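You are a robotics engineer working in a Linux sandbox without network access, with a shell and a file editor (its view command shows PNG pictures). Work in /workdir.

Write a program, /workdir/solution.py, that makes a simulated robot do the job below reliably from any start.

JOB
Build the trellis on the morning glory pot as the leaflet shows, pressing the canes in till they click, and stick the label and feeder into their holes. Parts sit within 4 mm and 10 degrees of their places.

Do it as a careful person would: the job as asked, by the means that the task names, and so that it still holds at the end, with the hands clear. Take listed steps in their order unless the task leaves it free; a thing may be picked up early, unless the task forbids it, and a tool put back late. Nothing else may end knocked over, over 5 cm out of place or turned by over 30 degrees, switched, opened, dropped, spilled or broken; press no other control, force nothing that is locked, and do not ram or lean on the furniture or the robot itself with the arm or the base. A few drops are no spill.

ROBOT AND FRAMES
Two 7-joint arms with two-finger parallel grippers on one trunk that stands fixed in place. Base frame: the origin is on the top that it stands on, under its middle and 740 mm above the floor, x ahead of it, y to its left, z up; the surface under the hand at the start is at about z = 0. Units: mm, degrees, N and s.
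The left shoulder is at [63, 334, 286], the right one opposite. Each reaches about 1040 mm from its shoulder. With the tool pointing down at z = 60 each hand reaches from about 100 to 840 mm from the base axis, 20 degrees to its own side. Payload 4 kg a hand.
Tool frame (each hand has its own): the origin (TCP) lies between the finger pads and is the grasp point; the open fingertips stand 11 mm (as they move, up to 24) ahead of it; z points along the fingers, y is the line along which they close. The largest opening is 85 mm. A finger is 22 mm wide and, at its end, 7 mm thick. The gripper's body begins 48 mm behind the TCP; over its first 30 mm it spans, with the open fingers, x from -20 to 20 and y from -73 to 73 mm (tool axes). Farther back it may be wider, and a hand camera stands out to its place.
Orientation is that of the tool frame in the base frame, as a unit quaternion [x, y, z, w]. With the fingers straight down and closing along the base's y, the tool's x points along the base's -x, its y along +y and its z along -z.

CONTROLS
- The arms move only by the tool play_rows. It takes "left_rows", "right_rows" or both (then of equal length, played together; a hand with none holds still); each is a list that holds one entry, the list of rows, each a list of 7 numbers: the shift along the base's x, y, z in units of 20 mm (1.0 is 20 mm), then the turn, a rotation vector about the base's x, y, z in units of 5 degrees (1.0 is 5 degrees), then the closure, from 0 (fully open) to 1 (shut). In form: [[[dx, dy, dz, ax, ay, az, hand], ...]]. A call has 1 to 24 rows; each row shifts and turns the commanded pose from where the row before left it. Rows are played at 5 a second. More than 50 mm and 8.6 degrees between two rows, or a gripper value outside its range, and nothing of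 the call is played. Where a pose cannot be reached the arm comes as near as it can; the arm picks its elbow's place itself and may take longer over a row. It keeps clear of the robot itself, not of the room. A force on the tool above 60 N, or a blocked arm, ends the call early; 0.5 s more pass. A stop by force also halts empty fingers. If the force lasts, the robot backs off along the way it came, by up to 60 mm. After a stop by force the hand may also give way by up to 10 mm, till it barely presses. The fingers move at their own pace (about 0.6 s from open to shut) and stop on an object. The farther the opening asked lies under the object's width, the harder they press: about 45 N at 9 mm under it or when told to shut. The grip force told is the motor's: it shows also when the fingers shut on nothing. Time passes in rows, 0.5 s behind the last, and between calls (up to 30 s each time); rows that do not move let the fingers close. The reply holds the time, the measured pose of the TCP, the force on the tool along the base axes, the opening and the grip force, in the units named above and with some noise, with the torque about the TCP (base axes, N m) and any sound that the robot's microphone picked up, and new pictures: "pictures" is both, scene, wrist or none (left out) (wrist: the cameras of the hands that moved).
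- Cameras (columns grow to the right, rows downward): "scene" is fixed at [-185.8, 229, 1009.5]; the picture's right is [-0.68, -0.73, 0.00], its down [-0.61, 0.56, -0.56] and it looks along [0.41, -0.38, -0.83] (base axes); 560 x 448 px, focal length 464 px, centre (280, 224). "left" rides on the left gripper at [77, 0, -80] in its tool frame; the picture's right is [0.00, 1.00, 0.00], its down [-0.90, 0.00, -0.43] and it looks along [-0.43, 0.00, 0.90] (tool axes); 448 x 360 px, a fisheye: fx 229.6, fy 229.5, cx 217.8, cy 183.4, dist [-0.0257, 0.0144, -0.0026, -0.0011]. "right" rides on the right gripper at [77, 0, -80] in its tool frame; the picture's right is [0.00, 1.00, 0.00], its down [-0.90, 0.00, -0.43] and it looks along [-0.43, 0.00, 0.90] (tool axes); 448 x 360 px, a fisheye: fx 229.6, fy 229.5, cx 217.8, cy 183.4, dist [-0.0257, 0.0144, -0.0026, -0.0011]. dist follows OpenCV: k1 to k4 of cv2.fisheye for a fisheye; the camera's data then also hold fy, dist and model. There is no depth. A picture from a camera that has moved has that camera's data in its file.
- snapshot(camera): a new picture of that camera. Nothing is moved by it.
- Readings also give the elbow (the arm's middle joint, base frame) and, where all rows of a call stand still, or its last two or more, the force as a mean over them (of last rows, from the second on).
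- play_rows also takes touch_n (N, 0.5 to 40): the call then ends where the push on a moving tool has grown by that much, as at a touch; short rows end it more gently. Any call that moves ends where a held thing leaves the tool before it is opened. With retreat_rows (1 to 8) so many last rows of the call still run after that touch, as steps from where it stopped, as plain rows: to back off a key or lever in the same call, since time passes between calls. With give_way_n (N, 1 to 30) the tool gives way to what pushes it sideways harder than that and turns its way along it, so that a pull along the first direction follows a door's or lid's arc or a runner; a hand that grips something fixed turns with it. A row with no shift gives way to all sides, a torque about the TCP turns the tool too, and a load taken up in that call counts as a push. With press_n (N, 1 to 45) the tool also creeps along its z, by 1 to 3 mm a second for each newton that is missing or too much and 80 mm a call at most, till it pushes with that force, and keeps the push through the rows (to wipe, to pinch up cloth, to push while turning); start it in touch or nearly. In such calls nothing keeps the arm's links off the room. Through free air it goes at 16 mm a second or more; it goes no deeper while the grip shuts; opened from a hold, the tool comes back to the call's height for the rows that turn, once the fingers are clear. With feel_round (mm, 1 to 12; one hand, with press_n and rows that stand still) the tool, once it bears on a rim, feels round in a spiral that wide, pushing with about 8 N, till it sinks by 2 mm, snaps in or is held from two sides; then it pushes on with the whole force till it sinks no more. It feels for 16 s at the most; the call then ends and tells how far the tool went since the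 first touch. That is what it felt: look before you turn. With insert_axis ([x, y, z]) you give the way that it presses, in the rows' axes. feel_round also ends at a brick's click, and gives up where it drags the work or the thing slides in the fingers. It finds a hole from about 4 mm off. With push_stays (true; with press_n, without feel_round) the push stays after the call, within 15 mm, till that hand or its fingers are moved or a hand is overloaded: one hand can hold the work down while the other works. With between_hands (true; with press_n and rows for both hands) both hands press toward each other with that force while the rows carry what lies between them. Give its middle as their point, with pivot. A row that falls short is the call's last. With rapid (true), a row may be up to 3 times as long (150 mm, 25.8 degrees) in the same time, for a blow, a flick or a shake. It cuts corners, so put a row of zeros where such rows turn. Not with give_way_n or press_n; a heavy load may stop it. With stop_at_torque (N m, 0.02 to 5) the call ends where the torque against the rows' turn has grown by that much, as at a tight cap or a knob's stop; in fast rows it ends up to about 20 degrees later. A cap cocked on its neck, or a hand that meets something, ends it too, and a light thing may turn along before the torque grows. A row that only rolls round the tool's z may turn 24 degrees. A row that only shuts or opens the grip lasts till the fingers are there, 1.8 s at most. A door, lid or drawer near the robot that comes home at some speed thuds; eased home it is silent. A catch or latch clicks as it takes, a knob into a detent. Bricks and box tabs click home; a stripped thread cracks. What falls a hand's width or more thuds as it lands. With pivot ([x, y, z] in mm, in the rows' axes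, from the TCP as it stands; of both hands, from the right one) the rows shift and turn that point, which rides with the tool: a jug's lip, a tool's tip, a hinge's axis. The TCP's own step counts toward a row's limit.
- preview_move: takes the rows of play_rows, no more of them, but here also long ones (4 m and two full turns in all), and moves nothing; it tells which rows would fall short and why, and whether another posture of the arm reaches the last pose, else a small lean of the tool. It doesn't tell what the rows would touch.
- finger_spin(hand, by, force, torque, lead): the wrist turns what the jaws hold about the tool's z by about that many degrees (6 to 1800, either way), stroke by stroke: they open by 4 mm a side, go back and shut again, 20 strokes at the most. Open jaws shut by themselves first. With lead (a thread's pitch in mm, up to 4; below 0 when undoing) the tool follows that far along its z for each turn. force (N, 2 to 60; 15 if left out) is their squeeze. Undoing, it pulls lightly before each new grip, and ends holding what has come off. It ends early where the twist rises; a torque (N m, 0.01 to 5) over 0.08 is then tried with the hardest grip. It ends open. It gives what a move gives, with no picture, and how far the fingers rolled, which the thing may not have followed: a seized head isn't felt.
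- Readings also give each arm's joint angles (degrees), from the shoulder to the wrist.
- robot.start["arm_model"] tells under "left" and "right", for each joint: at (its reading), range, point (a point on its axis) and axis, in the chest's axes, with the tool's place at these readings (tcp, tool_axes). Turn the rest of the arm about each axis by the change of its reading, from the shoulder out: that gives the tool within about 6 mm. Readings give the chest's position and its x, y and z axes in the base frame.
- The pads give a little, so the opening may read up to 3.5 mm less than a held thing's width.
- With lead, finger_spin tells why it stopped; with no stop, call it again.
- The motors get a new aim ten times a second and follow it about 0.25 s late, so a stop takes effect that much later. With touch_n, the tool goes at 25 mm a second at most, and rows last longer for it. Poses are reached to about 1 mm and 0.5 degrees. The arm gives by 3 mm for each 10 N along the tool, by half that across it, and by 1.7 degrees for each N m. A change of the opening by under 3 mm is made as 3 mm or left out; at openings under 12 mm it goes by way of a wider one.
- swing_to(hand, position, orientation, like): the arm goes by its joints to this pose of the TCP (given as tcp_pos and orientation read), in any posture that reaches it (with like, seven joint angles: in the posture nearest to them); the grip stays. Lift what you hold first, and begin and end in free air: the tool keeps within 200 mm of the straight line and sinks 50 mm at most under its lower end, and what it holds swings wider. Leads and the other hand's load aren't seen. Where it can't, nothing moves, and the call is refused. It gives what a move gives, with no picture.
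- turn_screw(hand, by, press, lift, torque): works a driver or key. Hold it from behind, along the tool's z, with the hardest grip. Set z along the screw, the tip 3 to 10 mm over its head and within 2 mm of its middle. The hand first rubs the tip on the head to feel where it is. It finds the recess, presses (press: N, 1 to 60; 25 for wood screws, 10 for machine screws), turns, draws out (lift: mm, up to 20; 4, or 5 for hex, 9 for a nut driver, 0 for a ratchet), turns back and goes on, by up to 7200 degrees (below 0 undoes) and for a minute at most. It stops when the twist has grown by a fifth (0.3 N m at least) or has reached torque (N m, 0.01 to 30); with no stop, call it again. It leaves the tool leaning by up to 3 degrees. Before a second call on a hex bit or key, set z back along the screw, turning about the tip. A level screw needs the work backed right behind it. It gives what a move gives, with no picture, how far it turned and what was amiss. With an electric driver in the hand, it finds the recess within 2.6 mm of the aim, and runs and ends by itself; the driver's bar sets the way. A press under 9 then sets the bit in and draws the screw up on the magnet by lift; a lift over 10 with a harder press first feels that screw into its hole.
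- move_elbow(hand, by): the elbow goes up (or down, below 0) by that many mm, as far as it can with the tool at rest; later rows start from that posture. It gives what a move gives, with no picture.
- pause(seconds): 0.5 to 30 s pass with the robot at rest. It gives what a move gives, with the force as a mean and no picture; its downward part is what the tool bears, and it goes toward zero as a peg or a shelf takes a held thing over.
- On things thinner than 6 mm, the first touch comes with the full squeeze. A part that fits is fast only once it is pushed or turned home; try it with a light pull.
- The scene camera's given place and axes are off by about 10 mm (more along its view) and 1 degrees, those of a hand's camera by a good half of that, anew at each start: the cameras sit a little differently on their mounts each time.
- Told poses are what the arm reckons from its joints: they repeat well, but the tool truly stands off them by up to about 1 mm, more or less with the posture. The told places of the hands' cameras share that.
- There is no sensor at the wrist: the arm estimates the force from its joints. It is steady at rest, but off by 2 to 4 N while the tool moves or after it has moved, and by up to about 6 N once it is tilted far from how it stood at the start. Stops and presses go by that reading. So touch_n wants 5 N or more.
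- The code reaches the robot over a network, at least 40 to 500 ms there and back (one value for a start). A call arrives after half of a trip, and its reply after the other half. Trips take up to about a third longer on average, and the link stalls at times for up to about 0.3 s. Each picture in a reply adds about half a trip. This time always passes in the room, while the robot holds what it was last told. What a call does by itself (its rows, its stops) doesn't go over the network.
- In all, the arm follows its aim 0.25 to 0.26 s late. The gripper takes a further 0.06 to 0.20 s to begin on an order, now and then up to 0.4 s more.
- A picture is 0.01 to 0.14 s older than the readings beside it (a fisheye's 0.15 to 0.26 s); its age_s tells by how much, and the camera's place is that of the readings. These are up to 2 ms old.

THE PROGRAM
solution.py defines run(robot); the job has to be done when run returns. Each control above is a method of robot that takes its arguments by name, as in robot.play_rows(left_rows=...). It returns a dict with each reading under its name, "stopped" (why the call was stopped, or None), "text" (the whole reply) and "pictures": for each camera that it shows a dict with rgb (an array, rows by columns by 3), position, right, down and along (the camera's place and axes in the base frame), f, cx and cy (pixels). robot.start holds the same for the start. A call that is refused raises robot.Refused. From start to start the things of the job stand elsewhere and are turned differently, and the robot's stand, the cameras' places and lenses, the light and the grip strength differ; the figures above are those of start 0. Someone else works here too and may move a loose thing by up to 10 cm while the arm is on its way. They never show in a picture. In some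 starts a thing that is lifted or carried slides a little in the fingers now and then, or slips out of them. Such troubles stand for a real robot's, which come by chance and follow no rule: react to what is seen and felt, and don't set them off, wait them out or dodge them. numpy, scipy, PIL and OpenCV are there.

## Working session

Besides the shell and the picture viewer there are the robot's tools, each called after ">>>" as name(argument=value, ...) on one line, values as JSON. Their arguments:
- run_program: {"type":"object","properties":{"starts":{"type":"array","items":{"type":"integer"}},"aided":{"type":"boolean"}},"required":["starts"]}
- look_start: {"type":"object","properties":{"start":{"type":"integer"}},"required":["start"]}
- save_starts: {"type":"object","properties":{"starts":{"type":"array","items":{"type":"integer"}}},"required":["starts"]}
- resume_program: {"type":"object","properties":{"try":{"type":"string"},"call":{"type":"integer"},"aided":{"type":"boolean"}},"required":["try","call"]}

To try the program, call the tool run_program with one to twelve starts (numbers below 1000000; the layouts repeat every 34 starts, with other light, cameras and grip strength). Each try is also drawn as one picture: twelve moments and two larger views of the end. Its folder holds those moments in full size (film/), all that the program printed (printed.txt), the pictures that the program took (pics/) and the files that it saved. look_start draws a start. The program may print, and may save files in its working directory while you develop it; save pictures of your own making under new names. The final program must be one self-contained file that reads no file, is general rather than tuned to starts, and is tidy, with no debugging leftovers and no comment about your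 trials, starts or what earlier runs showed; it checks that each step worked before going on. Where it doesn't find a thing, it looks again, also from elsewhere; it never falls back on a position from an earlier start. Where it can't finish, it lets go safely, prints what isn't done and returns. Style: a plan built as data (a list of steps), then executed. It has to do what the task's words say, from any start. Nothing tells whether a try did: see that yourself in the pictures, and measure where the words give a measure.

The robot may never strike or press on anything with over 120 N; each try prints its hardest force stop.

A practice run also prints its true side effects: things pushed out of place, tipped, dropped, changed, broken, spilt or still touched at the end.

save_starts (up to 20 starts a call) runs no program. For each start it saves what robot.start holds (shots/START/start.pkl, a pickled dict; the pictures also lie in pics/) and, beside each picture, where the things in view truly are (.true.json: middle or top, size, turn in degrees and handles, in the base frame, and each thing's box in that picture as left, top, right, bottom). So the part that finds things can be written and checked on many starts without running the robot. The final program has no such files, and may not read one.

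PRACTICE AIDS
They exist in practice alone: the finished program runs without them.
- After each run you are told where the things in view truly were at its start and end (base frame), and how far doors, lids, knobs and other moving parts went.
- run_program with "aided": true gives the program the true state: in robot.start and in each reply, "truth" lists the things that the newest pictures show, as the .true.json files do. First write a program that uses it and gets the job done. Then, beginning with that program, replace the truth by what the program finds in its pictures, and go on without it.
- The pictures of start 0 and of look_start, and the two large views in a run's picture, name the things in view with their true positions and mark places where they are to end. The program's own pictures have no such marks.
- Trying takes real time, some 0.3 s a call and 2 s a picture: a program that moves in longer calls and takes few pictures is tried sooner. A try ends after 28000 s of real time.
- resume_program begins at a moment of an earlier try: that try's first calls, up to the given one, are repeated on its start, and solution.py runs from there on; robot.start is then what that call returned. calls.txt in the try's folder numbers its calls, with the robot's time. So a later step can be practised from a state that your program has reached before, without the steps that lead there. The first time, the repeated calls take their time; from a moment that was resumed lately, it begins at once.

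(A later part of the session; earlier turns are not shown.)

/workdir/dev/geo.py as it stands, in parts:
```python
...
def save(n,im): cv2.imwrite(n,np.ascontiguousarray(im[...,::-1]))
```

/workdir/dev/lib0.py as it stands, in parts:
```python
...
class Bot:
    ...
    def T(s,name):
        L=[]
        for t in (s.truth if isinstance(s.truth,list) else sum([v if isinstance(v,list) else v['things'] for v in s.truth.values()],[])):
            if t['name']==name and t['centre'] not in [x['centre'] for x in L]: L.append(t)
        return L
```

```bash
cd /workdir; for s in 5 20; do echo == $s; grep -v "^  p\|joints allow" runs/005_start$s/printed.txt | grep -v "^grip" | cut -c1-230 | awk '{print}' | sed -e 's/F \[[^]]*\] T \[[^]]*\] w [0-9.]* [0-9.]* //' | sed -n 14,60p; done; grep -n "hardest" runs/005_start5/printed.txt | head -8 | cut -c1-400; grep -n "hardest" runs/005_start20/printed.txt | head -4 | cut -c1-400
```

```text
== 5
  -0.5x right t 17.6 [405.8, 89.5, 290.3] [ 0.  0. -1.] q [49.3, 33.5, -1.9, 63.3, 1.0, 83.2, 128.8] stop None
  -0.5x right t 18.5 [404.9, 90.3, 290.2] [ 0.  0. -1.] q [49.5, 33.5, -1.9, 63.4, 1.1, 83.2, 128.6] stop None
  -0.5x right t 19.3 [405.1, 90.2, 290.4] [ 0.  0. -1.] q [49.5, 33.4, -1.9, 63.4, 1.1, 83.2, 128.6] stop None
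 right t 20.4 [424.2, 89.6, 244.9] [-0.002  0.    -1.   ] q [48.6, 36.4, -0.4, 66.6, 0.2, 77.1, 130.8] stop None
 right t 23.9 [420.0, 104.4, 245.9] [-0.001  0.002 -1.   ] q [44.1, 38.3, -12.4, 63.8, 7.8, 78.6, 169.8] stop None
 right t 28.6 [404.7, 110.1, 244.8] [ 0.    -0.003 -1.   ] q [25.9, 73.7, -111.8, 64.1, 83.8, 116.5, 175.3] stop None
 right t 31.7 [404.3, 108.7, 244.8] [ 0.    -0.003 -1.   ] q [26.0, 74.4, -113.1, 64.4, 84.8, 117.4, 175.5] stop None
 right t 36.4 [405.9, 91.1, 260.2] [ 0.006  0.    -1.   ] q [20.2, 57.7, -85.3, 66.2, 58.8, 98.7, 92.5] stop None
 right t 38.4 [418.6, 76.1, 245.4] [-0.001 -0.002 -1.   ] q [17.8, 55.1, -78.5, 68.5, 53.5, 93.4, 51.3] stop None
 right t 41.9 [405.0, 70.2, 245.1] [ 0.     0.003 -1.   ] q [17.8, 49.9, -71.1, 71.9, 46.4, 87.9, 8.1] stop None
 right t 46.4 [405.0, 90.6, 259.2] [-0.002 -0.    -1.   ] q [20.1, 58.0, -85.8, 66.1, 58.8, 99.1, 92.6] stop None
 right t 48.0 [353.3, 68.7, 201.5] [ 0.326  0.165 -0.931] q [13.8, 52.0, -86.5, 105.2, 75.5, 77.8, 67.5] stop None
 right t 51.3 [332.6, 17.5, 210.7] [ 0.47   0.47  -0.747] q [-1.3, 48.2, -95.9, 135.7, 100.7, 67.5, 77.4] stop None
 right t 55.2 [313.2, -154.6, 300.7] [ 0.002  0.008 -1.   ] q [-25.6, 45.4, -111.6, 105.5, 41.7, 93.4, 89.4] stop None
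 right t 59.8 [357.5, -158.9, 144.0] [ 0.018 -0.012 -1.   ] q [-20.2, 54.6, -90.0, 118.3, 59.0, 74.8, 85.8] stop stopped in row 5 (right hand): the arm was blocked (upper arm on
     ['hardest press of base, trunk or arm so far: 132 N', 'stops so far: 1']
 right t 64.0 [345.7, -147.1, 145.1] [ 0.025 -0.009 -1.   ] q [-17.8, 54.9, -91.1, 119.2, 59.4, 75.3, 107.8] stop stopped in row 6 (right hand): the arm was blocked; the commande
     ['hardest press of base, trunk or arm so far: 132 N', 'stops so far: 2']
 right t 66.7 [342.1, -126.6, 139.8] [ 0.001  0.003 -1.   ] q [-14.4, 59.2, -92.8, 117.6, 61.2, 78.4, 124.1] stop None
     ['hardest press of base, trunk or arm so far: 132 N', 'stops so far: 2']
 right t 70.2 [354.3, -154.8, 100.4] [-0.    -0.002 -1.   ] q [-17.6, 55.7, -81.7, 121.1, 62.7, 66.9, 84.5] stop None
     ['hardest press of base, trunk or arm so far: 132 N', 'stops so far: 2']
 right t 72.9 [353.9, -155.6, 200.3] [ 0.002 -0.    -1.   ] q [-23.4, 48.1, -93.9, 112.8, 49.5, 77.7, 93.5] stop None
 right t 74.4 [469.9, -130.7, 144.0] [ 0.394  0.075 -0.916] q [-18.2, 51.1, -81.5, 120.8, 84.2, 63.9, 87.8] stop None
     ['hardest press of base, trunk or arm so far: 132 N', 'stops so far: 2']
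 right t 77.7 [483.4, -168.7, 149.3] [ 0.267  0.354 -0.896] q [-39.5, 69.9, -98.4, 119.6, 81.8, 64.1, 147.8] stop None
     ['hardest press of base, trunk or arm so far: 132 N', 'stops so far: 2']
 right t 81.1 [505.4, -160.9, 150.9] [ 0.155  0.168 -0.973] q [-28.2, 64.0, -91.4, 105.1, 71.1, 73.3, 131.9] stop stopped in row 5 (right hand): the arm was blocked (upper arm o
     ['the right upper arm leant on something, up to 20 N', 'hardest press of base, trunk or arm so far: 132 N', 'stops so far: 3']
 right t 84.4 [603.0, -331.4, 251.2] [-0.004  0.008 -1.   ] q [-31.3, 59.3, -87.0, 67.3, 59.9, 98.8, 142.6] stop None
 right t 86.1 [605.0, -326.6, 199.5] [ 0.002 -0.004 -1.   ] q [-31.5, 62.2, -84.1, 73.0, 62.0, 92.9, 139.9] stop stopped in row 3 (right hand): the arm was blocked (forearm on 
     ['the right forearm leant on something, up to 16 N', 'hardest press of base, trunk or arm so far: 132 N', 'stops so far: 4']
 right t 89.7 [596.8, -315.0, 183.1] [ 0.023 -0.011 -1.   ] q [-32.0, 64.4, -87.0, 78.2, 65.8, 91.9, 161.2] stop stopped in row 5 (right hand): the arm was blocked (forearm on
     ['the right forearm leant on something, up to 23 N', 'hardest press of base, trunk or arm so far: 132 N', 'stops so far: 5']
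 right t 92.9 [502.3, -333.3, 350.7] [ 0.     0.002 -1.   ] q [-41.5, 45.9, -94.4, 75.3, 47.2, 103.2, 139.0] stop None
 left t 94.3 [336.8, 331.2, 316.6] [ 0.004  0.002 -1.   ] q [99.5, -32.1, 64.0, 110.0, 28.7, 85.8, 138.3] stop None
     ['hardest press of base, trunk or arm so far: 132 N', 'stops so far: 5']
 left t 97.2 [337.7, 330.8, 167.0] [ 0.     0.002 -1.   ] q [113.9, -35.5, 88.6, 129.5, 42.4, 59.6, 129.6] stop None
     ['hardest press of base, trunk or arm so far: 132 N', 'stops so far: 5']
 left t 100.7 [325.2, 302.5, 167.2] [ 0.001 -0.003 -1.   ] q [120.5, -45.2, 79.2, 131.1, 48.4, 68.5, 157.2] stop None
     ['hardest press of base, trunk or arm so far: 132 N', 'stops so far: 5']
 left t 104.2 [297.1, 291.0, 167.6] [ 0.     0.003 -1.   ] q [135.9, -69.9, 57.7, 134.6, 53.0, 96.7, 171.7] stop None
     ['hardest press of base, trunk or arm so far: 132 N', 'stops so far: 5']
 left t 108.9 [337.5, 331.9, 316.8] [ 0.  0. -1.] q [109.9, -43.0, 59.4, 109.6, 36.1, 94.6, 124.5] stop None
 left t 111.0 [425.1, 89.1, 250.4] [-0.002  0.002 -1.   ] q [165.7, -42.9, 97.8, 93.5, 42.8, 82.3, 107.6] stop None
     ['hardest press of base, trunk or arm so far: 132 N', 'stops so far: 5']
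 left t 114.5 [418.7, 75.5, 250.2] [-0.003 -0.003 -1.   ] q [167.6, -50.7, 88.0, 93.2, 50.5, 89.4, 143.6] stop None
== 20
  -0.5x right t 20.3 [405.8, 90.4, 290.2] [ 0.     0.002 -1.   ] q [49.4, 33.5, -2.0, 63.3, 1.0, 83.2, 128.9] stop None
  -0.5x right t 21.4 [405.8, 90.4, 290.1] [ 0.     0.002 -1.   ] q [49.3, 33.5, -2.0, 63.3, 1.0, 83.2, 128.9] stop None
  -0.5x right t 22.4 [405.0, 90.0, 290.2] [ 0.     0.002 -1.   ] q [49.4, 33.4, -2.0, 63.5, 1.0, 83.0, 128.8] stop None
 right t 23.7 [425.0, 90.0, 244.8] [-0.002  0.002 -1.   ] q [47.6, 36.5, -2.4, 66.3, 1.4, 77.2, 130.2] stop None
 right t 27.8 [419.4, 104.2, 244.6] [ 0.005 -0.002 -1.   ] q [44.2, 38.2, -12.4, 64.2, 8.1, 78.3, 169.2] stop None
 right t 33.0 [404.7, 110.2, 245.9] [-0.    -0.006 -1.   ] q [26.4, 74.1, -112.8, 63.6, 84.7, 117.5, 175.3] stop None
 right t 36.7 [404.2, 108.7, 244.8] [-0.003 -0.    -1.   ] q [25.8, 74.3, -113.1, 64.5, 84.5, 117.1, 175.4] stop None
 right t 42.0 [405.6, 91.1, 260.9] [ 0.    -0.008 -1.   ] q [20.7, 57.6, -84.8, 65.3, 58.4, 99.3, 93.0] stop None
 right t 44.2 [419.3, 75.4, 244.8] [-0.001 -0.002 -1.   ] q [17.8, 55.1, -78.2, 68.4, 53.4, 93.3, 51.4] stop None
 right t 48.3 [405.0, 70.3, 244.8] [ 0.  0. -1.] q [18.1, 49.3, -69.8, 72.0, 45.4, 87.3, 8.4] stop None
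 right t 53.4 [405.1, 89.8, 260.4] [-0.004  0.006 -1.   ] q [19.8, 58.2, -86.5, 66.2, 59.1, 99.2, 92.2] stop None
 right t 55.0 [352.9, 68.6, 201.4] [ 0.329  0.167 -0.929] q [13.8, 51.7, -86.3, 105.5, 75.5, 77.3, 67.4] stop None
 right t 58.8 [333.1, 18.5, 211.2] [ 0.473  0.466 -0.748] q [-1.1, 47.9, -95.5, 135.4, 100.5, 67.3, 77.1] stop None
 right t 63.2 [344.6, -135.8, 300.7] [-0.004  0.008 -1.   ] q [-21.3, 46.1, -105.9, 99.9, 43.8, 93.8, 93.7] stop None
 right t 66.8 [386.2, -135.4, 143.4] [ 0.012 -0.006 -1.   ] q [-16.4, 58.7, -89.5, 111.8, 61.3, 78.9, 87.3] stop None
     ['the right upper arm leant on something, up to 77 N', 'hardest press of base, trunk or arm so far: 77 N']
 right t 73.4 [344.5, -94.7, 140.3] [ 0.003  0.006 -1.   ] q [-7.7, 68.6, -99.8, 114.0, 66.8, 89.5, 161.7] stop None
     ['hardest press of base, trunk or arm so far: 77 N']
 right t 77.2 [373.8, -106.6, 139.8] [-0.003 -0.003 -1.   ] q [-11.3, 63.7, -93.2, 110.6, 64.1, 83.9, 126.6] stop None
     ['hardest press of base, trunk or arm so far: 77 N']
 right t 81.3 [381.9, -131.2, 98.0] [-0.004  0.002 -1.   ] q [-14.5, 61.0, -83.2, 114.8, 65.3, 72.6, 85.6] stop None
     ['the right upper arm leant on something, up to 35 N', 'hardest press of base, trunk or arm so far: 77 N']
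 right t 84.3 [382.9, -131.9, 107.7] [ 0.002  0.004 -1.   ] q [-15.1, 60.0, -84.1, 114.4, 64.1, 73.1, 86.6] stop stopped in row 2 (right hand): the arm was blocked; the commande
 right t 86.3 [527.2, -22.4, 144.7] [ 0.394  0.073 -0.916] q [-1.3, 58.5, -77.3, 100.4, 84.6, 71.5, 92.4] stop None
     ['hardest press of base, trunk or arm so far: 77 N', 'stops so far: 1']
 right t 90.0 [533.4, -39.5, 147.9] [ 0.335  0.266 -0.904] q [-14.0, 62.2, -84.2, 105.0, 85.2, 62.2, 124.4] stop stopped in row 6 (right hand): the arm was blocked (upper arm o
     ['the right upper arm leant on something, up to 15 N', 'hardest press of base, trunk or arm so far: 139 N', 'stops so far: 2']
 right t 94.0 [581.9, -12.3, 157.7] [-0.14  -0.002 -0.99 ] q [10.3, 69.5, -74.7, 46.6, 58.2, 98.1, 124.4] stop None
     ['hardest press of base, trunk or arm so far: 139 N', 'stops so far: 2']
 right t 97.9 [597.3, -189.4, 217.5] [-0.04   0.004 -0.999] q [-14.5, 61.0, -81.3, 65.3, 58.3, 96.1, 130.5] stop stopped in row 7 (right hand): the arm was blocked (upper arm o
 right t 99.1 [599.0, -188.9, 212.5] [-0.028 -0.004 -1.   ] q [-14.4, 61.0, -80.8, 66.2, 58.8, 95.1, 130.9] stop stopped in row 2 (right hand): the arm was blocked (upper arm on s
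     ['the right upper arm leant on something, up to 7 N', 'hardest press of base, trunk or arm so far: 139 N', 'stops so far: 4']
 right t 102.9 [597.8, -184.8, 211.8] [-0.007 -0.011 -1.   ] q [-13.9, 57.9, -75.6, 67.9, 55.2, 91.0, 140.3] stop stopped in row 3 (right hand): the arm was blocked (upper arm on
     ['hardest press of base, trunk or arm so far: 139 N', 'stops so far: 5']
 right t 106.8 [504.7, -287.8, 350.3] [ 0.008 -0.004 -1.   ] q [-35.5, 41.3, -86.7, 74.9, 42.3, 98.9, 138.1] stop None
 left t 110.7 [327.1, 338.1, 317.0] [ 0.004  0.002 -1.   ] q [-22.2, -5.0, -18.2, 109.1, -1.5, 75.5, -175.5] stop None
     ['hardest press of base, trunk or arm so far: 139 N', 'stops so far: 5']
 left t 116.2 [327.4, 338.4, 167.3] [-0.    -0.004 -1.   ] q [-124.0, -19.8, -103.0, 127.9, -25.7, 50.4, -142.6] stop None
     ['hardest press of base, trunk or arm so far: 139 N', 'stops so far: 5']
 left t 120.0 [315.2, 309.9, 166.7] [-0.001 -0.002 -1.   ] q [-123.1, -12.6, -114.1, 129.8, -16.2, 46.3, -115.1] stop None
     ['hardest press of base, trunk or arm so far: 139 N', 'stops so far: 5']
 left t 123.9 [287.7, 298.5, 167.1] [ 0.003  0.006 -1.   ] q [-120.9, -5.3, -120.4, 133.7, -6.3, 43.5, -85.0] stop None
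     ['hardest press of base, trunk or arm so far: 139 N', 'stops so far: 5']
 left t 129.6 [326.4, 336.6, 317.3] [ 0.004  0.002 -1.   ] q [-168.9, 5.2, -164.1, 109.4, 1.6, 75.3, -175.5] stop None
 left t 131.0 [329.4, 328.9, 313.8] [ 0.006 -0.006 -1.   ] q [-170.7, 4.8, -166.6, 109.8, 0.8, 74.6, -176.0] stop None
     ['hardest press of base, trunk or arm so far: 139 N', 'stops so far: 5']
 left t 135.1 [418.9, 75.8, 250.7] [-0.002  0.005 -1.   ] q [-126.0, -23.3, -148.7, 90.6, -12.3, 69.8, -155.2] stop None
69:     ["right joints allow a turn about the tool's z of: [360.0, -110.0]", 'the right upper arm leant on something, up to 132 N', 'hardest press of base, trunk or arm so far: 132 N', 'stops so far: 1', 'stopped in row 5 (right hand): the arm was blocked (upper arm on something outside); the commanded pose is now the measured one']
71:     ['hardest press of base, trunk or arm so far: 132 N', 'stops so far: 1']
73:     ["right joints allow a turn about the tool's z of: [360.0, -80.0]", 'the right upper arm leant on something, up to 68 N', 'hardest press of base, trunk or arm so far: 132 N', 'stops so far: 2', 'stopped in row 6 (right hand): the arm was blocked; the commanded pose is now the measured one']
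75:     ['hardest press of base, trunk or arm so far: 132 N', 'stops so far: 2']
77:     ["right joints allow a turn about the tool's z of: [360.0, -70.0]", 'hardest press of base, trunk or arm so far: 132 N', 'stops so far: 2']
79:     ['hardest press of base, trunk or arm so far: 132 N', 'stops so far: 2']
81:     ["right joints allow a turn about the tool's z of: [360.0, -100.0]", 'hardest press of base, trunk or arm so far: 132 N', 'stops so far: 2']
83:     ['hardest press of base, trunk or arm so far: 132 N', 'stops so far: 2']
69:     ["right joints allow a turn about the tool's z of: [360.0, -100.0]", 'the right upper arm leant on something, up to 51 N', 'hardest press of base, trunk or arm so far: 50 N']
71:     ['the right upper arm leant on something, up to 77 N', 'hardest press of base, trunk or arm so far: 77 N']
73:     ["right joints allow a turn about the tool's z of: [360.0, -20.0]", 'hardest press of base, trunk or arm so far: 77 N']
75:     ['hardest press of base, trunk or arm so far: 77 N']
```

```bash
cd /workdir; grep -v "joints allow" runs/005_start5/printed.txt | cut -c1-130 | head -24
```

```text
 right t 1.4 [404.1, 90.3, 289.8] [-0.002 -0.004 -1.   ] F [-0.5, -0.6, 0.5] T [0.12, -0.32, 0.03] w 85.1 0.0 q [49.6, 33.6, -1.8,
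  p right t 2.6 [404.6, 89.9, 290.0] [ 0.  0. -1.] F [-0.4, 0.0, 0.0] T [0.07, -0.3, -0.07] w 85.1 0.1 q [49.5, 33.4, -1.8, 63.5, 
  p right t 4.0 [404.6, 89.9, 289.9] [ 0.  0. -1.] F [-0.6, 0.0, 0.0] T [0.06, -0.32, -0.08] w 85.1 0.3 q [49.5, 33.4, -1.8, 63.5,
  p right t 5.2 [404.6, 89.9, 290.0] [ 0.  0. -1.] F [-0.6, -0.1, 0.1] T [0.08, -0.33, -0.07] w 85.1 0.0 q [49.5, 33.4, -1.8, 63.5
  p right t 6.3 [404.6, 89.9, 290.0] [ 0.  0. -1.] F [-0.6, 0.0, 0.0] T [0.07, -0.33, -0.08] w 85.1 0.0 q [49.5, 33.4, -1.8, 63.5,
  z right t 7.2 [404.6, 89.9, 290.0] [ 0.  0. -1.] F [-0.5, -0.1, 0.0] T [0.1, -0.34, -0.08] w 85.1 0.0 q [49.5, 33.4, -1.8, 63.5,
  z right t 8.1 [404.6, 89.9, 290.0] [ 0.  0. -1.] F [-0.5, -0.1, -0.1] T [0.09, -0.29, -0.08] w 85.1 0.0 q [49.5, 33.4, -1.8, 63.
  z right t 8.9 [404.6, 89.9, 290.0] [ 0.  0. -1.] F [-0.5, 0.0, 0.1] T [0.09, -0.29, -0.07] w 85.1 0.0 q [49.5, 33.4, -1.8, 63.5,
  0.5x right t 9.8 [404.6, 89.9, 290.0] [ 0.  0. -1.] F [-0.5, -0.1, 0.1] T [0.1, -0.31, -0.08] w 85.1 0.1 q [49.5, 33.4, -1.8, 63
  0.5x right t 10.7 [405.9, 90.1, 290.1] [ 0.  0. -1.] F [0.2, -0.2, 0.1] T [0.09, -0.21, -0.01] w 85.1 0.1 q [49.4, 33.5, -1.8, 6
  0.5x right t 11.5 [405.8, 90.1, 290.1] [ 0.  0. -1.] F [0.1, -0.2, 0.1] T [0.11, -0.23, 0.0] w 85.1 0.1 q [49.4, 33.5, -1.8, 63.
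  0.5x right t 12.4 [407.0, 90.2, 290.1] [ 0.  0. -1.] F [-0.6, -0.5, 0.4] T [0.05, -0.33, -0.1] w 85.1 0.1 q [49.4, 33.7, -1.8, 6
  0.5x right t 13.3 [406.9, 90.3, 290.1] [ 0.  0. -1.] F [-0.7, -0.5, 0.3] T [0.07, -0.32, -0.11] w 85.1 0.0 q [49.4, 33.6, -1.8, 
  0.5x right t 14.1 [407.9, 89.4, 290.0] [ 0.  0. -1.] F [-0.3, -1.0, 0.3] T [0.2, -0.36, 0.07] w 85.1 0.2 q [49.2, 33.7, -1.8, 63
  -0.5x right t 15.0 [407.8, 89.4, 289.9] [ 0.  0. -1.] F [-0.3, -0.9, 0.3] T [0.18, -0.35, 0.07] w 85.1 0.2 q [49.2, 33.7, -1.8, 
  -0.5x right t 15.8 [406.9, 89.5, 290.1] [ 0.  0. -1.] F [0.1, 0.3, 0.0] T [-0.04, -0.26, -0.05] w 85.1 0.0 q [49.3, 33.5, -1.9, 
  -0.5x right t 16.7 [405.8, 89.7, 290.1] [ 0.  0. -1.] F [-0.2, 1.6, 1.1] T [-0.25, -0.32, -0.04] w 85.1 0.1 q [49.4, 33.5, -1.9,
  -0.5x right t 17.6 [405.8, 89.5, 290.3] [ 0.  0. -1.] F [-0.1, 1.7, 0.9] T [-0.26, -0.31, -0.04] w 85.1 0.2 q [49.3, 33.5, -1.9,
  -0.5x right t 18.5 [404.9, 90.3, 290.2] [ 0.  0. -1.] F [0.3, 1.2, 0.5] T [-0.12, -0.22, 0.1] w 85.1 0.0 q [49.5, 33.5, -1.9, 63
  -0.5x right t 19.3 [405.1, 90.2, 290.4] [ 0.  0. -1.] F [0.4, 1.1, 0.6] T [-0.11, -0.22, 0.11] w 85.1 0.0 q [49.5, 33.4, -1.9, 6
 right t 20.4 [424.2, 89.6, 244.9] [-0.002  0.    -1.   ] F [0.7, 1.4, 0.7] T [-0.1, -0.07, -0.02] w 85.1 0.1 q [48.6, 36.4, -0.4,
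  p right t 21.6 [424.2, 89.5, 244.5] [ 0.  0. -1.] F [0.7, 1.2, 0.5] T [-0.06, -0.01, -0.04] w 85.1 0.0 q [48.7, 36.3, -0.4, 66.6
 right t 23.9 [420.0, 104.4, 245.9] [-0.001  0.002 -1.   ] F [-1.0, 0.9, -1.6] T [-0.02, -0.38, -0.02] w 85.1 0.2 q [44.1, 38.3, -
  p right t 25.1 [419.6, 104.4, 245.7] [-0.001  0.002 -1.   ] F [-0.9, 1.0, -1.4] T [0.0, -0.4, 0.0] w 85.1 0.1 q [44.1, 38.3, -12
```

View /workdir/runs/005_start5/film.png

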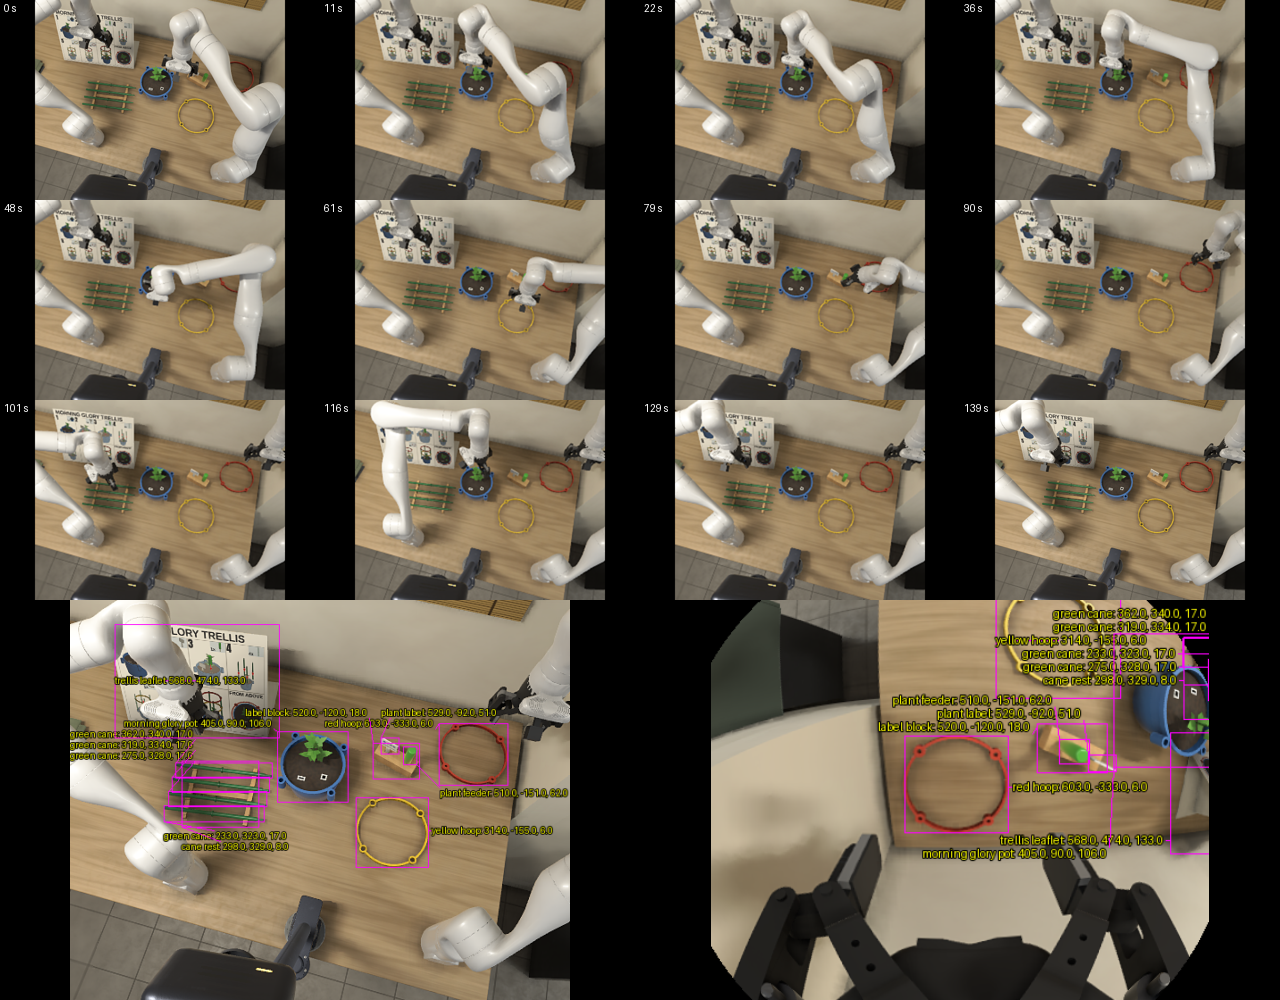

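```bash
cd /workdir; cat > dev/kin.py <<'E'
import numpy as np, pickle, re
from scipy.spatial.transform import Rotation as Rot
class Kin:
    def __init__(s,m,chest):
        s.at=np.array(m['at']); s.lim=np.array(m['range']); s.pt=np.array(m['point'])+chest
        s.ax=np.array(m['axis']); s.ax/=np.linalg.norm(s.ax,axis=1)[:,None]
        s.tcp=np.array(m['tcp'])+chest; s.R=Rot.from_matrix(np.array(m['tool_axes']).T).as_matrix()
    def fk(s,q):
        R=np.eye(3); t=np.zeros(3); P=[];A=[]
        Rs=Rot.from_rotvec(s.ax*np.radians(q-s.at)[:,None]).as_matrix()
        for i in range(7):
            P.append(R@s.pt[i]+t); A.append(R@s.ax[i])
            t=t+R@(s.pt[i]-Rs[i]@s.pt[i]); R=R@Rs[i]
        return R@s.tcp+t,R@s.R,np.array(P),np.array(A)
    def follow(s,q,p1,R1,n=40,W=np.ones(7)):
        q=np.array(q,float); p0,R0,_,_=s.fk(q); w=Rot.from_matrix(R1@R0.T).as_rotvec()
        for k in range(1,n+3):
            f=min(k/n,1); p,R,P,A=s.fk(q)
            e=np.r_[(p0+(p1-p0)*f-p)/1000,Rot.from_matrix(Rot.from_rotvec(w*f).as_matrix()@R0@R.T).as_rotvec()]
            J=np.vstack([np.cross(A,p-P).T/1000,A.T])
            q+=np.degrees(W*(J.T@np.linalg.solve((J*W)@J.T+1e-6*np.eye(6),e)))
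        return q
if __name__=='__main__':
    np.set_printoptions(precision=1,suppress=True,linewidth=200)
    for run,st in (('004_start5',5),('005_start20',20)):
        d=pickle.load(open(f'../shots/{st}/start.pkl','rb'))
        K={h:Kin(d['arm_model'][h],np.array(d['chest position'])) for h in('left','right')}
        q={h:np.array(d[h+'_joint angles']) for h in K}
        for l in open(f'../runs/{run}/printed.txt'):
            m=re.match(r'.*?(left|right) t \S+ (\[.*?\]).* q (\[.*?\])',l)
            if not m: continue
            h=m[1]; p=np.array(eval(m[2])); q1=np.array(eval(m[3]))
            if np.abs(q1-q[h]).max()>3:
                p1,R1,P,_=K[h].fk(q1)
                qq=K[h].follow(q[h],p1,R1)
                print(h[0],'fkerr',p1-p,'q',q1,'dq err',qq-q1,'elb err %.0f'%np.linalg.norm(K[h].fk(qq)[2][3]-P[3]))
            q[h]=q1
E
cd dev; python3 kin.py | cut -c1-170
```

```text
l fkerr [-0.2  0.   0.3] q [ 69.8 -45.9  48.5 129.2  60.7  58.9 130. ] dq err [ 0.8 -0.6 -0.2 -0.   0.5  0.9 -0.6] elb err 6
l fkerr [-0.2 -0.6 -0.1] q [ 73.3 -44.4  62.9 140.7  77.2  45.9 116.9] dq err [ 0.5 -0.6 -0.3 -0.   0.2  0.9 -0.3] elb err 5
l fkerr [-0.1  0.6  0.6] q [ 84.4 -59.7  82.9 111.3  77.2  51.4 149.8] dq err [ 0.  -0.1 -0.1 -0.   0.1  0.1 -0. ] elb err 1
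l fkerr [-0.2 -0.3  0.3] q [ 92.6 -51.5  83.5 120.1  83.   49.2 128.1] dq err [-0.1  0.4  0.4  0.  -0.2 -0.6  0.1] elb err 3
l fkerr [-0.4 -0.6  0.2] q [105.8 -43.7  86.  124.4  86.6  49.3 108.3] dq err [ 0.1 -0.3 -0.3 -0.   0.1  0.4 -0.1] elb err 2
l fkerr [-0.1  0.3 -0.5] q [124.5 -38.6  91.7 123.3  87.1  53.   94.1] dq err [ 0.  -0.2 -0.2 -0.   0.1  0.2 -0. ] elb err 1
l fkerr [-0.1 -0.5  0.1] q [134.3 -47.9 103.7 140.1 113.5  58.8  64.6] dq err [-0.1 -0.4 -0.4  0.  -0.1  0.5  0.2] elb err 3
l fkerr [ 0.1 -0.3 -0. ] q [112.9 -48.7 102.1 141.  117.3  49.1  78.7] dq err [ 0.1  0.6  0.6 -0.   0.3 -0.7 -0.4] elb err 4
l fkerr [ 0.  -0.1 -0. ] q [ 93.7 -48.7 105.  136.  115.7  33.1  99.1] dq err [-0. -0. -0.  0. -0.  0.  0.] elb err 0
l fkerr [-0.5 -0.3 -0.1] q [ 86.8 -42.6 120.6 125.5  95.1  10.2 132.3] dq err [-1.4 -2.  -3.2  0.   0.   3.1  0.6] elb err 17
l fkerr [-0.2 -0.2  0.3] q [ 78.7 -23.1  55.2 116.8  19.5  77.6 149.7] dq err [-2.   1.1 -0.6 -0.  -1.  -0.5  1.7] elb err 9
l fkerr [ 0.1 -0.1 -0.2] q [122.1 -28.4 106.5 127.5  36.2  50.1 141.2] dq err [ 2.1  3.3  5.2 -0.  -4.3 -2.5  5.3] elb err 26
l fkerr [-1.   0.1 -0.3] q [155.2 -32.  125.5 135.1  48.2  34.5 112.3] dq err [-0.3 -0.2 -0.4  0.   0.4  0.2 -0.4] elb err 2
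l fkerr [-0.2 -0.2 -0.1] q [135.2 -31.9 123.9 138.2  52.2  34.3 126.8] dq err [ 0.3  0.3  0.6 -0.  -0.5 -0.4  0.6] elb err 3
l fkerr [-0.2  0.1 -0.1] q [113.4 -34.6 121.5 134.9  52.4  37.7 147.4] dq err [-0.2 -0.2 -0.4  0.   0.3  0.3 -0.4] elb err 2
l fkerr [ 0.1  0.2 -0.1] q [ 83.7 -34.1  67.5 111.2  31.7  84.2 156.2] dq err [-10.3  11.8   4.    0.1  -9.8  -7.3  15.3] elb err 92
r fkerr [ 0.1 -0.8 -0.6] q [ 49.7  32.7  -2.   62.8   1.1  84.6 128.3] dq err [ 0.8 -0.1  1.6  0.  -0.9 -0.   0.6] elb err 3
r fkerr [ 0.1 -1.4 -0.6] q [ 58.4  20.6  -4.  106.9  22.6  37.  108.3] dq err [ 4.7 -0.2  6.2  0.2 -3.8 -0.8  3.5] elb err 12
r fkerr [-0.3 -0.   0.2] q [ 31.2   1.   -2.9 106.8  -0.2  71.8 145.7] dq err [ 2.5 -0.1  2.5  0.1 -0.   0.   0.1] elb err 0
r fkerr [ 0.2 -0.1  0.3] q [ 31.6  23.   -0.4 124.    1.3  33.3 147.1] dq err [-0.9  0.  -1.2 -0.   0.8  0.  -0.9] elb err 3
r fkerr [0.2 0.5 0.4] q [ 66.4  29.6  34.4 120.8  21.2  14.3 107.5] dq err [ 0.1  0.   0.2  0.  -0.4 -0.   0.4] elb err 1
r fkerr [-0.2 -0.2 -0.1] q [ 31.3   8.6  12.2  98.7  -1.8  72.9 161.4] dq err [ 3.2  0.   3.8  0.1 -0.6  0.   0.7] elb err 4
r fkerr [-0.3 -0.3  0.3] q [ -6.5  33.8 -12.2  61.6   6.8  85.3 175.5] dq err [ 15.1  -0.5  29.7   0.8 -16.3   0.3  11.2] elb err 61
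r fkerr [-0.2  0.3  0.1] q [-12.5  47.7 -22.5  77.2  19.2  58.8 166.9] dq err [  6.1  -1.7  11.7   0.3 -10.1  -1.5   7.2] elb err 34
r fkerr [-0.3  0.3 -0. ] q [-13.   35.7 -26.4  61.5  15.5  86.1 169.7] dq err [ 0.5 -0.2  1.1  0.  -0.6 -0.1  0.4] elb err 2
r fkerr [ 0.2  0.1 -0.5] q [ 49.5  33.7  -1.9  63.1   1.1  83.4 128.8] dq err [ 0.6 -0.   1.1  0.  -0.6 -0.   0.4] elb err 2
r fkerr [-0.1  0.   0.4] q [ 47.6  36.5  -2.4  66.3   1.4  77.2 130.2] dq err [ 0.3 -0.   0.6  0.  -0.3 -0.   0.2] elb err 1
r fkerr [ 0.2 -0.2  0.4] q [ 44.2  38.2 -12.4  64.2   8.1  78.3 169.2] dq err [-0.1  0.  -0.2 -0.   0.1  0.  -0.1] elb err 0
r fkerr [-0.6  0.   0.1] q [  26.4   74.1 -112.8   63.6   84.7  117.5  175.3] dq err [ 14.3 -34.9  89.9   0.8 -70.1 -38.   32.9] elb err 264
r fkerr [ 0.1 -0.1 -0. ] q [ 20.7  57.6 -84.8  65.3  58.4  99.3  93. ] dq err [  2.3  12.6 -24.    0.1  20.1  15.7  -7.2] elb err 94
r fkerr [-0.4  0.1 -0.5] q [ 17.8  55.1 -78.2  68.4  53.4  93.3  51.4] dq err [ 0.1 -0.4  0.7  0.  -0.6 -0.4  0.3] elb err 3
r fkerr [-0.7 -0.3 -0.1] q [ 18.1  49.3 -69.8  72.   45.4  87.3   8.4] dq err [-0.1  0.3 -0.6 -0.   0.4  0.3 -0.3] elb err 2
r fkerr [0.1 0.1 0.2] q [ 19.8  58.2 -86.5  66.2  59.1  99.2  92.2] dq err [ 0.  -0.3  0.7  0.  -0.5 -0.4  0.3] elb err 3
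r fkerr [-0.4  0.2 -0.2] q [ 13.8  51.7 -86.3 105.5  75.5  77.3  67.4] dq err [-0.   0.1 -0.1 -0.   0.1  0.2 -0. ] elb err 1
r fkerr [ 0.4 -0.1  0.1] q [ -1.1  47.9 -95.5 135.4 100.5  67.3  77.1] dq err [ 0.1  0.5 -0.4  0.  -0.   0.7  0.1] elb err 4
r fkerr [-0.   0.3 -0.3] q [ -21.3   46.1 -105.9   99.9   43.8   93.8   93.7] dq err [ 0.2  0.5 -0.4  0.   0.3  0.4 -0.5] elb err 4
r fkerr [-0.1  0.  -0.6] q [-16.4  58.7 -89.5 111.8  61.3  78.9  87.3] dq err [-0.  -0.1  0.1 -0.  -0.1 -0.1  0.1] elb err 1
r fkerr [-0.2 -0.5 -0. ] q [ -7.7  68.6 -99.8 114.   66.8  89.5 161.7] dq err [ 0.1  0.3 -0.3  0.   0.2  0.4 -0.2] elb err 2
r fkerr [ 0.3 -0.6 -0.1] q [-11.3  63.7 -93.2 110.6  64.1  83.9 126.6] dq err [-0.  -0.3  0.3 -0.  -0.2 -0.3  0.2] elb err 2
r fkerr [-0.3  0.1 -0.2] q [-14.5  61.  -83.2 114.8  65.3  72.6  85.6] dq err [-0.  0. -0. -0.  0.  0. -0.] elb err 0
r fkerr [ 0.1 -0.5 -0. ] q [ -1.3  58.5 -77.3 100.4  84.6  71.5  92.4] dq err [-0.  0. -0. -0.  0.  0. -0.] elb err 0
r fkerr [-0.5  0.4  0.2] q [-14.   62.2 -84.2 105.   85.2  62.2 124.4] dq err [-0.   0.6 -0.6 -0.   0.4  0.7 -0.1] elb err 4
r fkerr [-0.1  0.6 -0.4] q [ 10.3  69.5 -74.7  46.6  58.2  98.1 124.4] dq err [-0.1  0.2 -0.7 -0.   0.6  0.3 -0.2] elb err 2
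r fkerr [-0.  -0.5 -0.2] q [-14.5  61.  -81.3  65.3  58.3  96.1 130.5] dq err [ 0.1 -0.4  0.8  0.  -0.6 -0.4  0.3] elb err 3
r fkerr [-0.5 -0.1 -0.1] q [-13.9  57.9 -75.6  67.9  55.2  91.  140.3] dq err [-0.6  3.3 -6.4 -0.   5.3  3.7 -2.5] elb err 24
r fkerr [0.  0.2 0.4] q [-35.5  41.3 -86.7  74.9  42.3  98.9 138.1] dq err [-0.   0.4 -0.6 -0.   0.4  0.3 -0.4] elb err 3
l fkerr [-0.2  0.2  0.1] q [ -22.2   -5.   -18.2  109.1   -1.5   75.5 -175.5] dq err [ 79.9  -6.   68.4   1.7  10.3   0.8 -14.5] elb err 77
l fkerr [ 0.6 -0.  -0.1] q [-124.   -19.8 -103.   127.9  -25.7   50.4 -142.6] dq err [104.   27.6  83.4   0.9  29.1  -6.6 -39.1] elb err 158
l fkerr [-0.4 -0.3 -0.4] q [-123.1  -12.6 -114.1  129.8  -16.2   46.3 -115.1] dq err [ 0.1 -0.1  0.2 -0.  -0.1  0.   0.1] elb err 1
l fkerr [ 0.6 -0.1  0.1] q [-120.9   -5.3 -120.4  133.7   -6.3   43.5  -85. ] dq err [-1.3  0.2 -1.4  0.   0.3 -0.  -0.4] elb err 1
l fkerr [0.1 0.2 0.1] q [-168.9    5.2 -164.1  109.4    1.6   75.3 -175.5] dq err [43.6  1.7 37.5 -0.9  4.3  0.1 -7.3] elb err 39
l fkerr [ 0.3  0.4 -0. ] q [-126.   -23.3 -148.7   90.6  -12.3   69.8 -155.2] dq err [-25.9   2.5 -37.    1.   14.8  -1.9 -14. ] elb err 72
l fkerr [ 0.2 -0.4 -0.3] q [-123.6  -22.3 -148.2   92.2  -12.2   69.1 -112.2] dq err [ -7.1   1.4 -10.4   0.3   4.3  -0.9  -4. ] elb err 21
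l fkerr [-0.6 -0.4 -0.5] q [-123.8  -20.1 -150.2   95.2  -10.5   67.6  -68.9] dq err [-5.2  0.9 -7.3  0.2  2.8 -0.5 -2.7] elb err 14
l fkerr [ 0.1 -0.4  0.1] q [-122.3    5.1 -130.5  144.9  -66.9   22.8  -71.7] dq err [-9.5 -0.4 -8.2  0.2 -0.5  1.3  1.1] elb err 8
l fkerr [-0.3 -0.2 -0.2] q [-167.2    4.8 -161.6  109.3    1.2   75.4 -175. ] dq err [ 5.9 -0.   5.3 -0.1  0.4 -0.  -0.7] elb err 4
```

```bash
cd /workdir/dev; cat > m1.py <<'E'
from geo import *
L=pickle.load(open('../runs/005_start20/log.pkl','rb'))
print([(i,l[0],l[1][0]) for i,l in enumerate(L)])
ims=[cv2.resize(l[2]['rgb'],(336,270),interpolation=cv2.INTER_AREA) for l in L[:30]]
for i,im in enumerate(ims): cv2.putText(im,str(i),(5,20),0,0.7,(0,255,255),2)
save('../v/a.png',np.vstack([np.hstack(ims[i:i+6]) for i in range(0,30,6)]))
E
python3 m1.py
```

```text
[(0, 'pot', 'r'), (1, 'pot', 'r'), (2, 'pot', 'r'), (3, 'pot', 'r'), (4, 'pot', 'r'), (5, 'pot', 'r'), (6, 'pot', 'r'), (7, 'pot', 'r'), (8, 'pot', 'r'), (9, 'yellow', 'r'), (10, 'yellow', 'r'), (11, 'yellow', 'r'), (12, 'yellow', 'r'), (13, 'yellow', 'r'), (14, 'block', 'r'), (15, 'block', 'r'), (16, 'block', 'r'), (17, 'red', 'r'), (18, 'red', 'r'), (19, 'canes', 'l'), (20, 'canes', 'l'), (21, 'canes', 'l'), (22, 'canes', 'l'), (23, 'pot', 'l'), (24, 'pot', 'l'), (25, 'pot', 'l'), (26, 'pot', 'l'), (27, 'pot', 'l'), (28, 'grip', 'l'), (29, 'grip', 'l'), (30, 'grip', 'l'), (31, 'grip', 'l'), (32, 'grip', 'l'), (33, 'grip', 'l'), (34, 'grip', 'l'), (35, 'grip', 'l')]
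```

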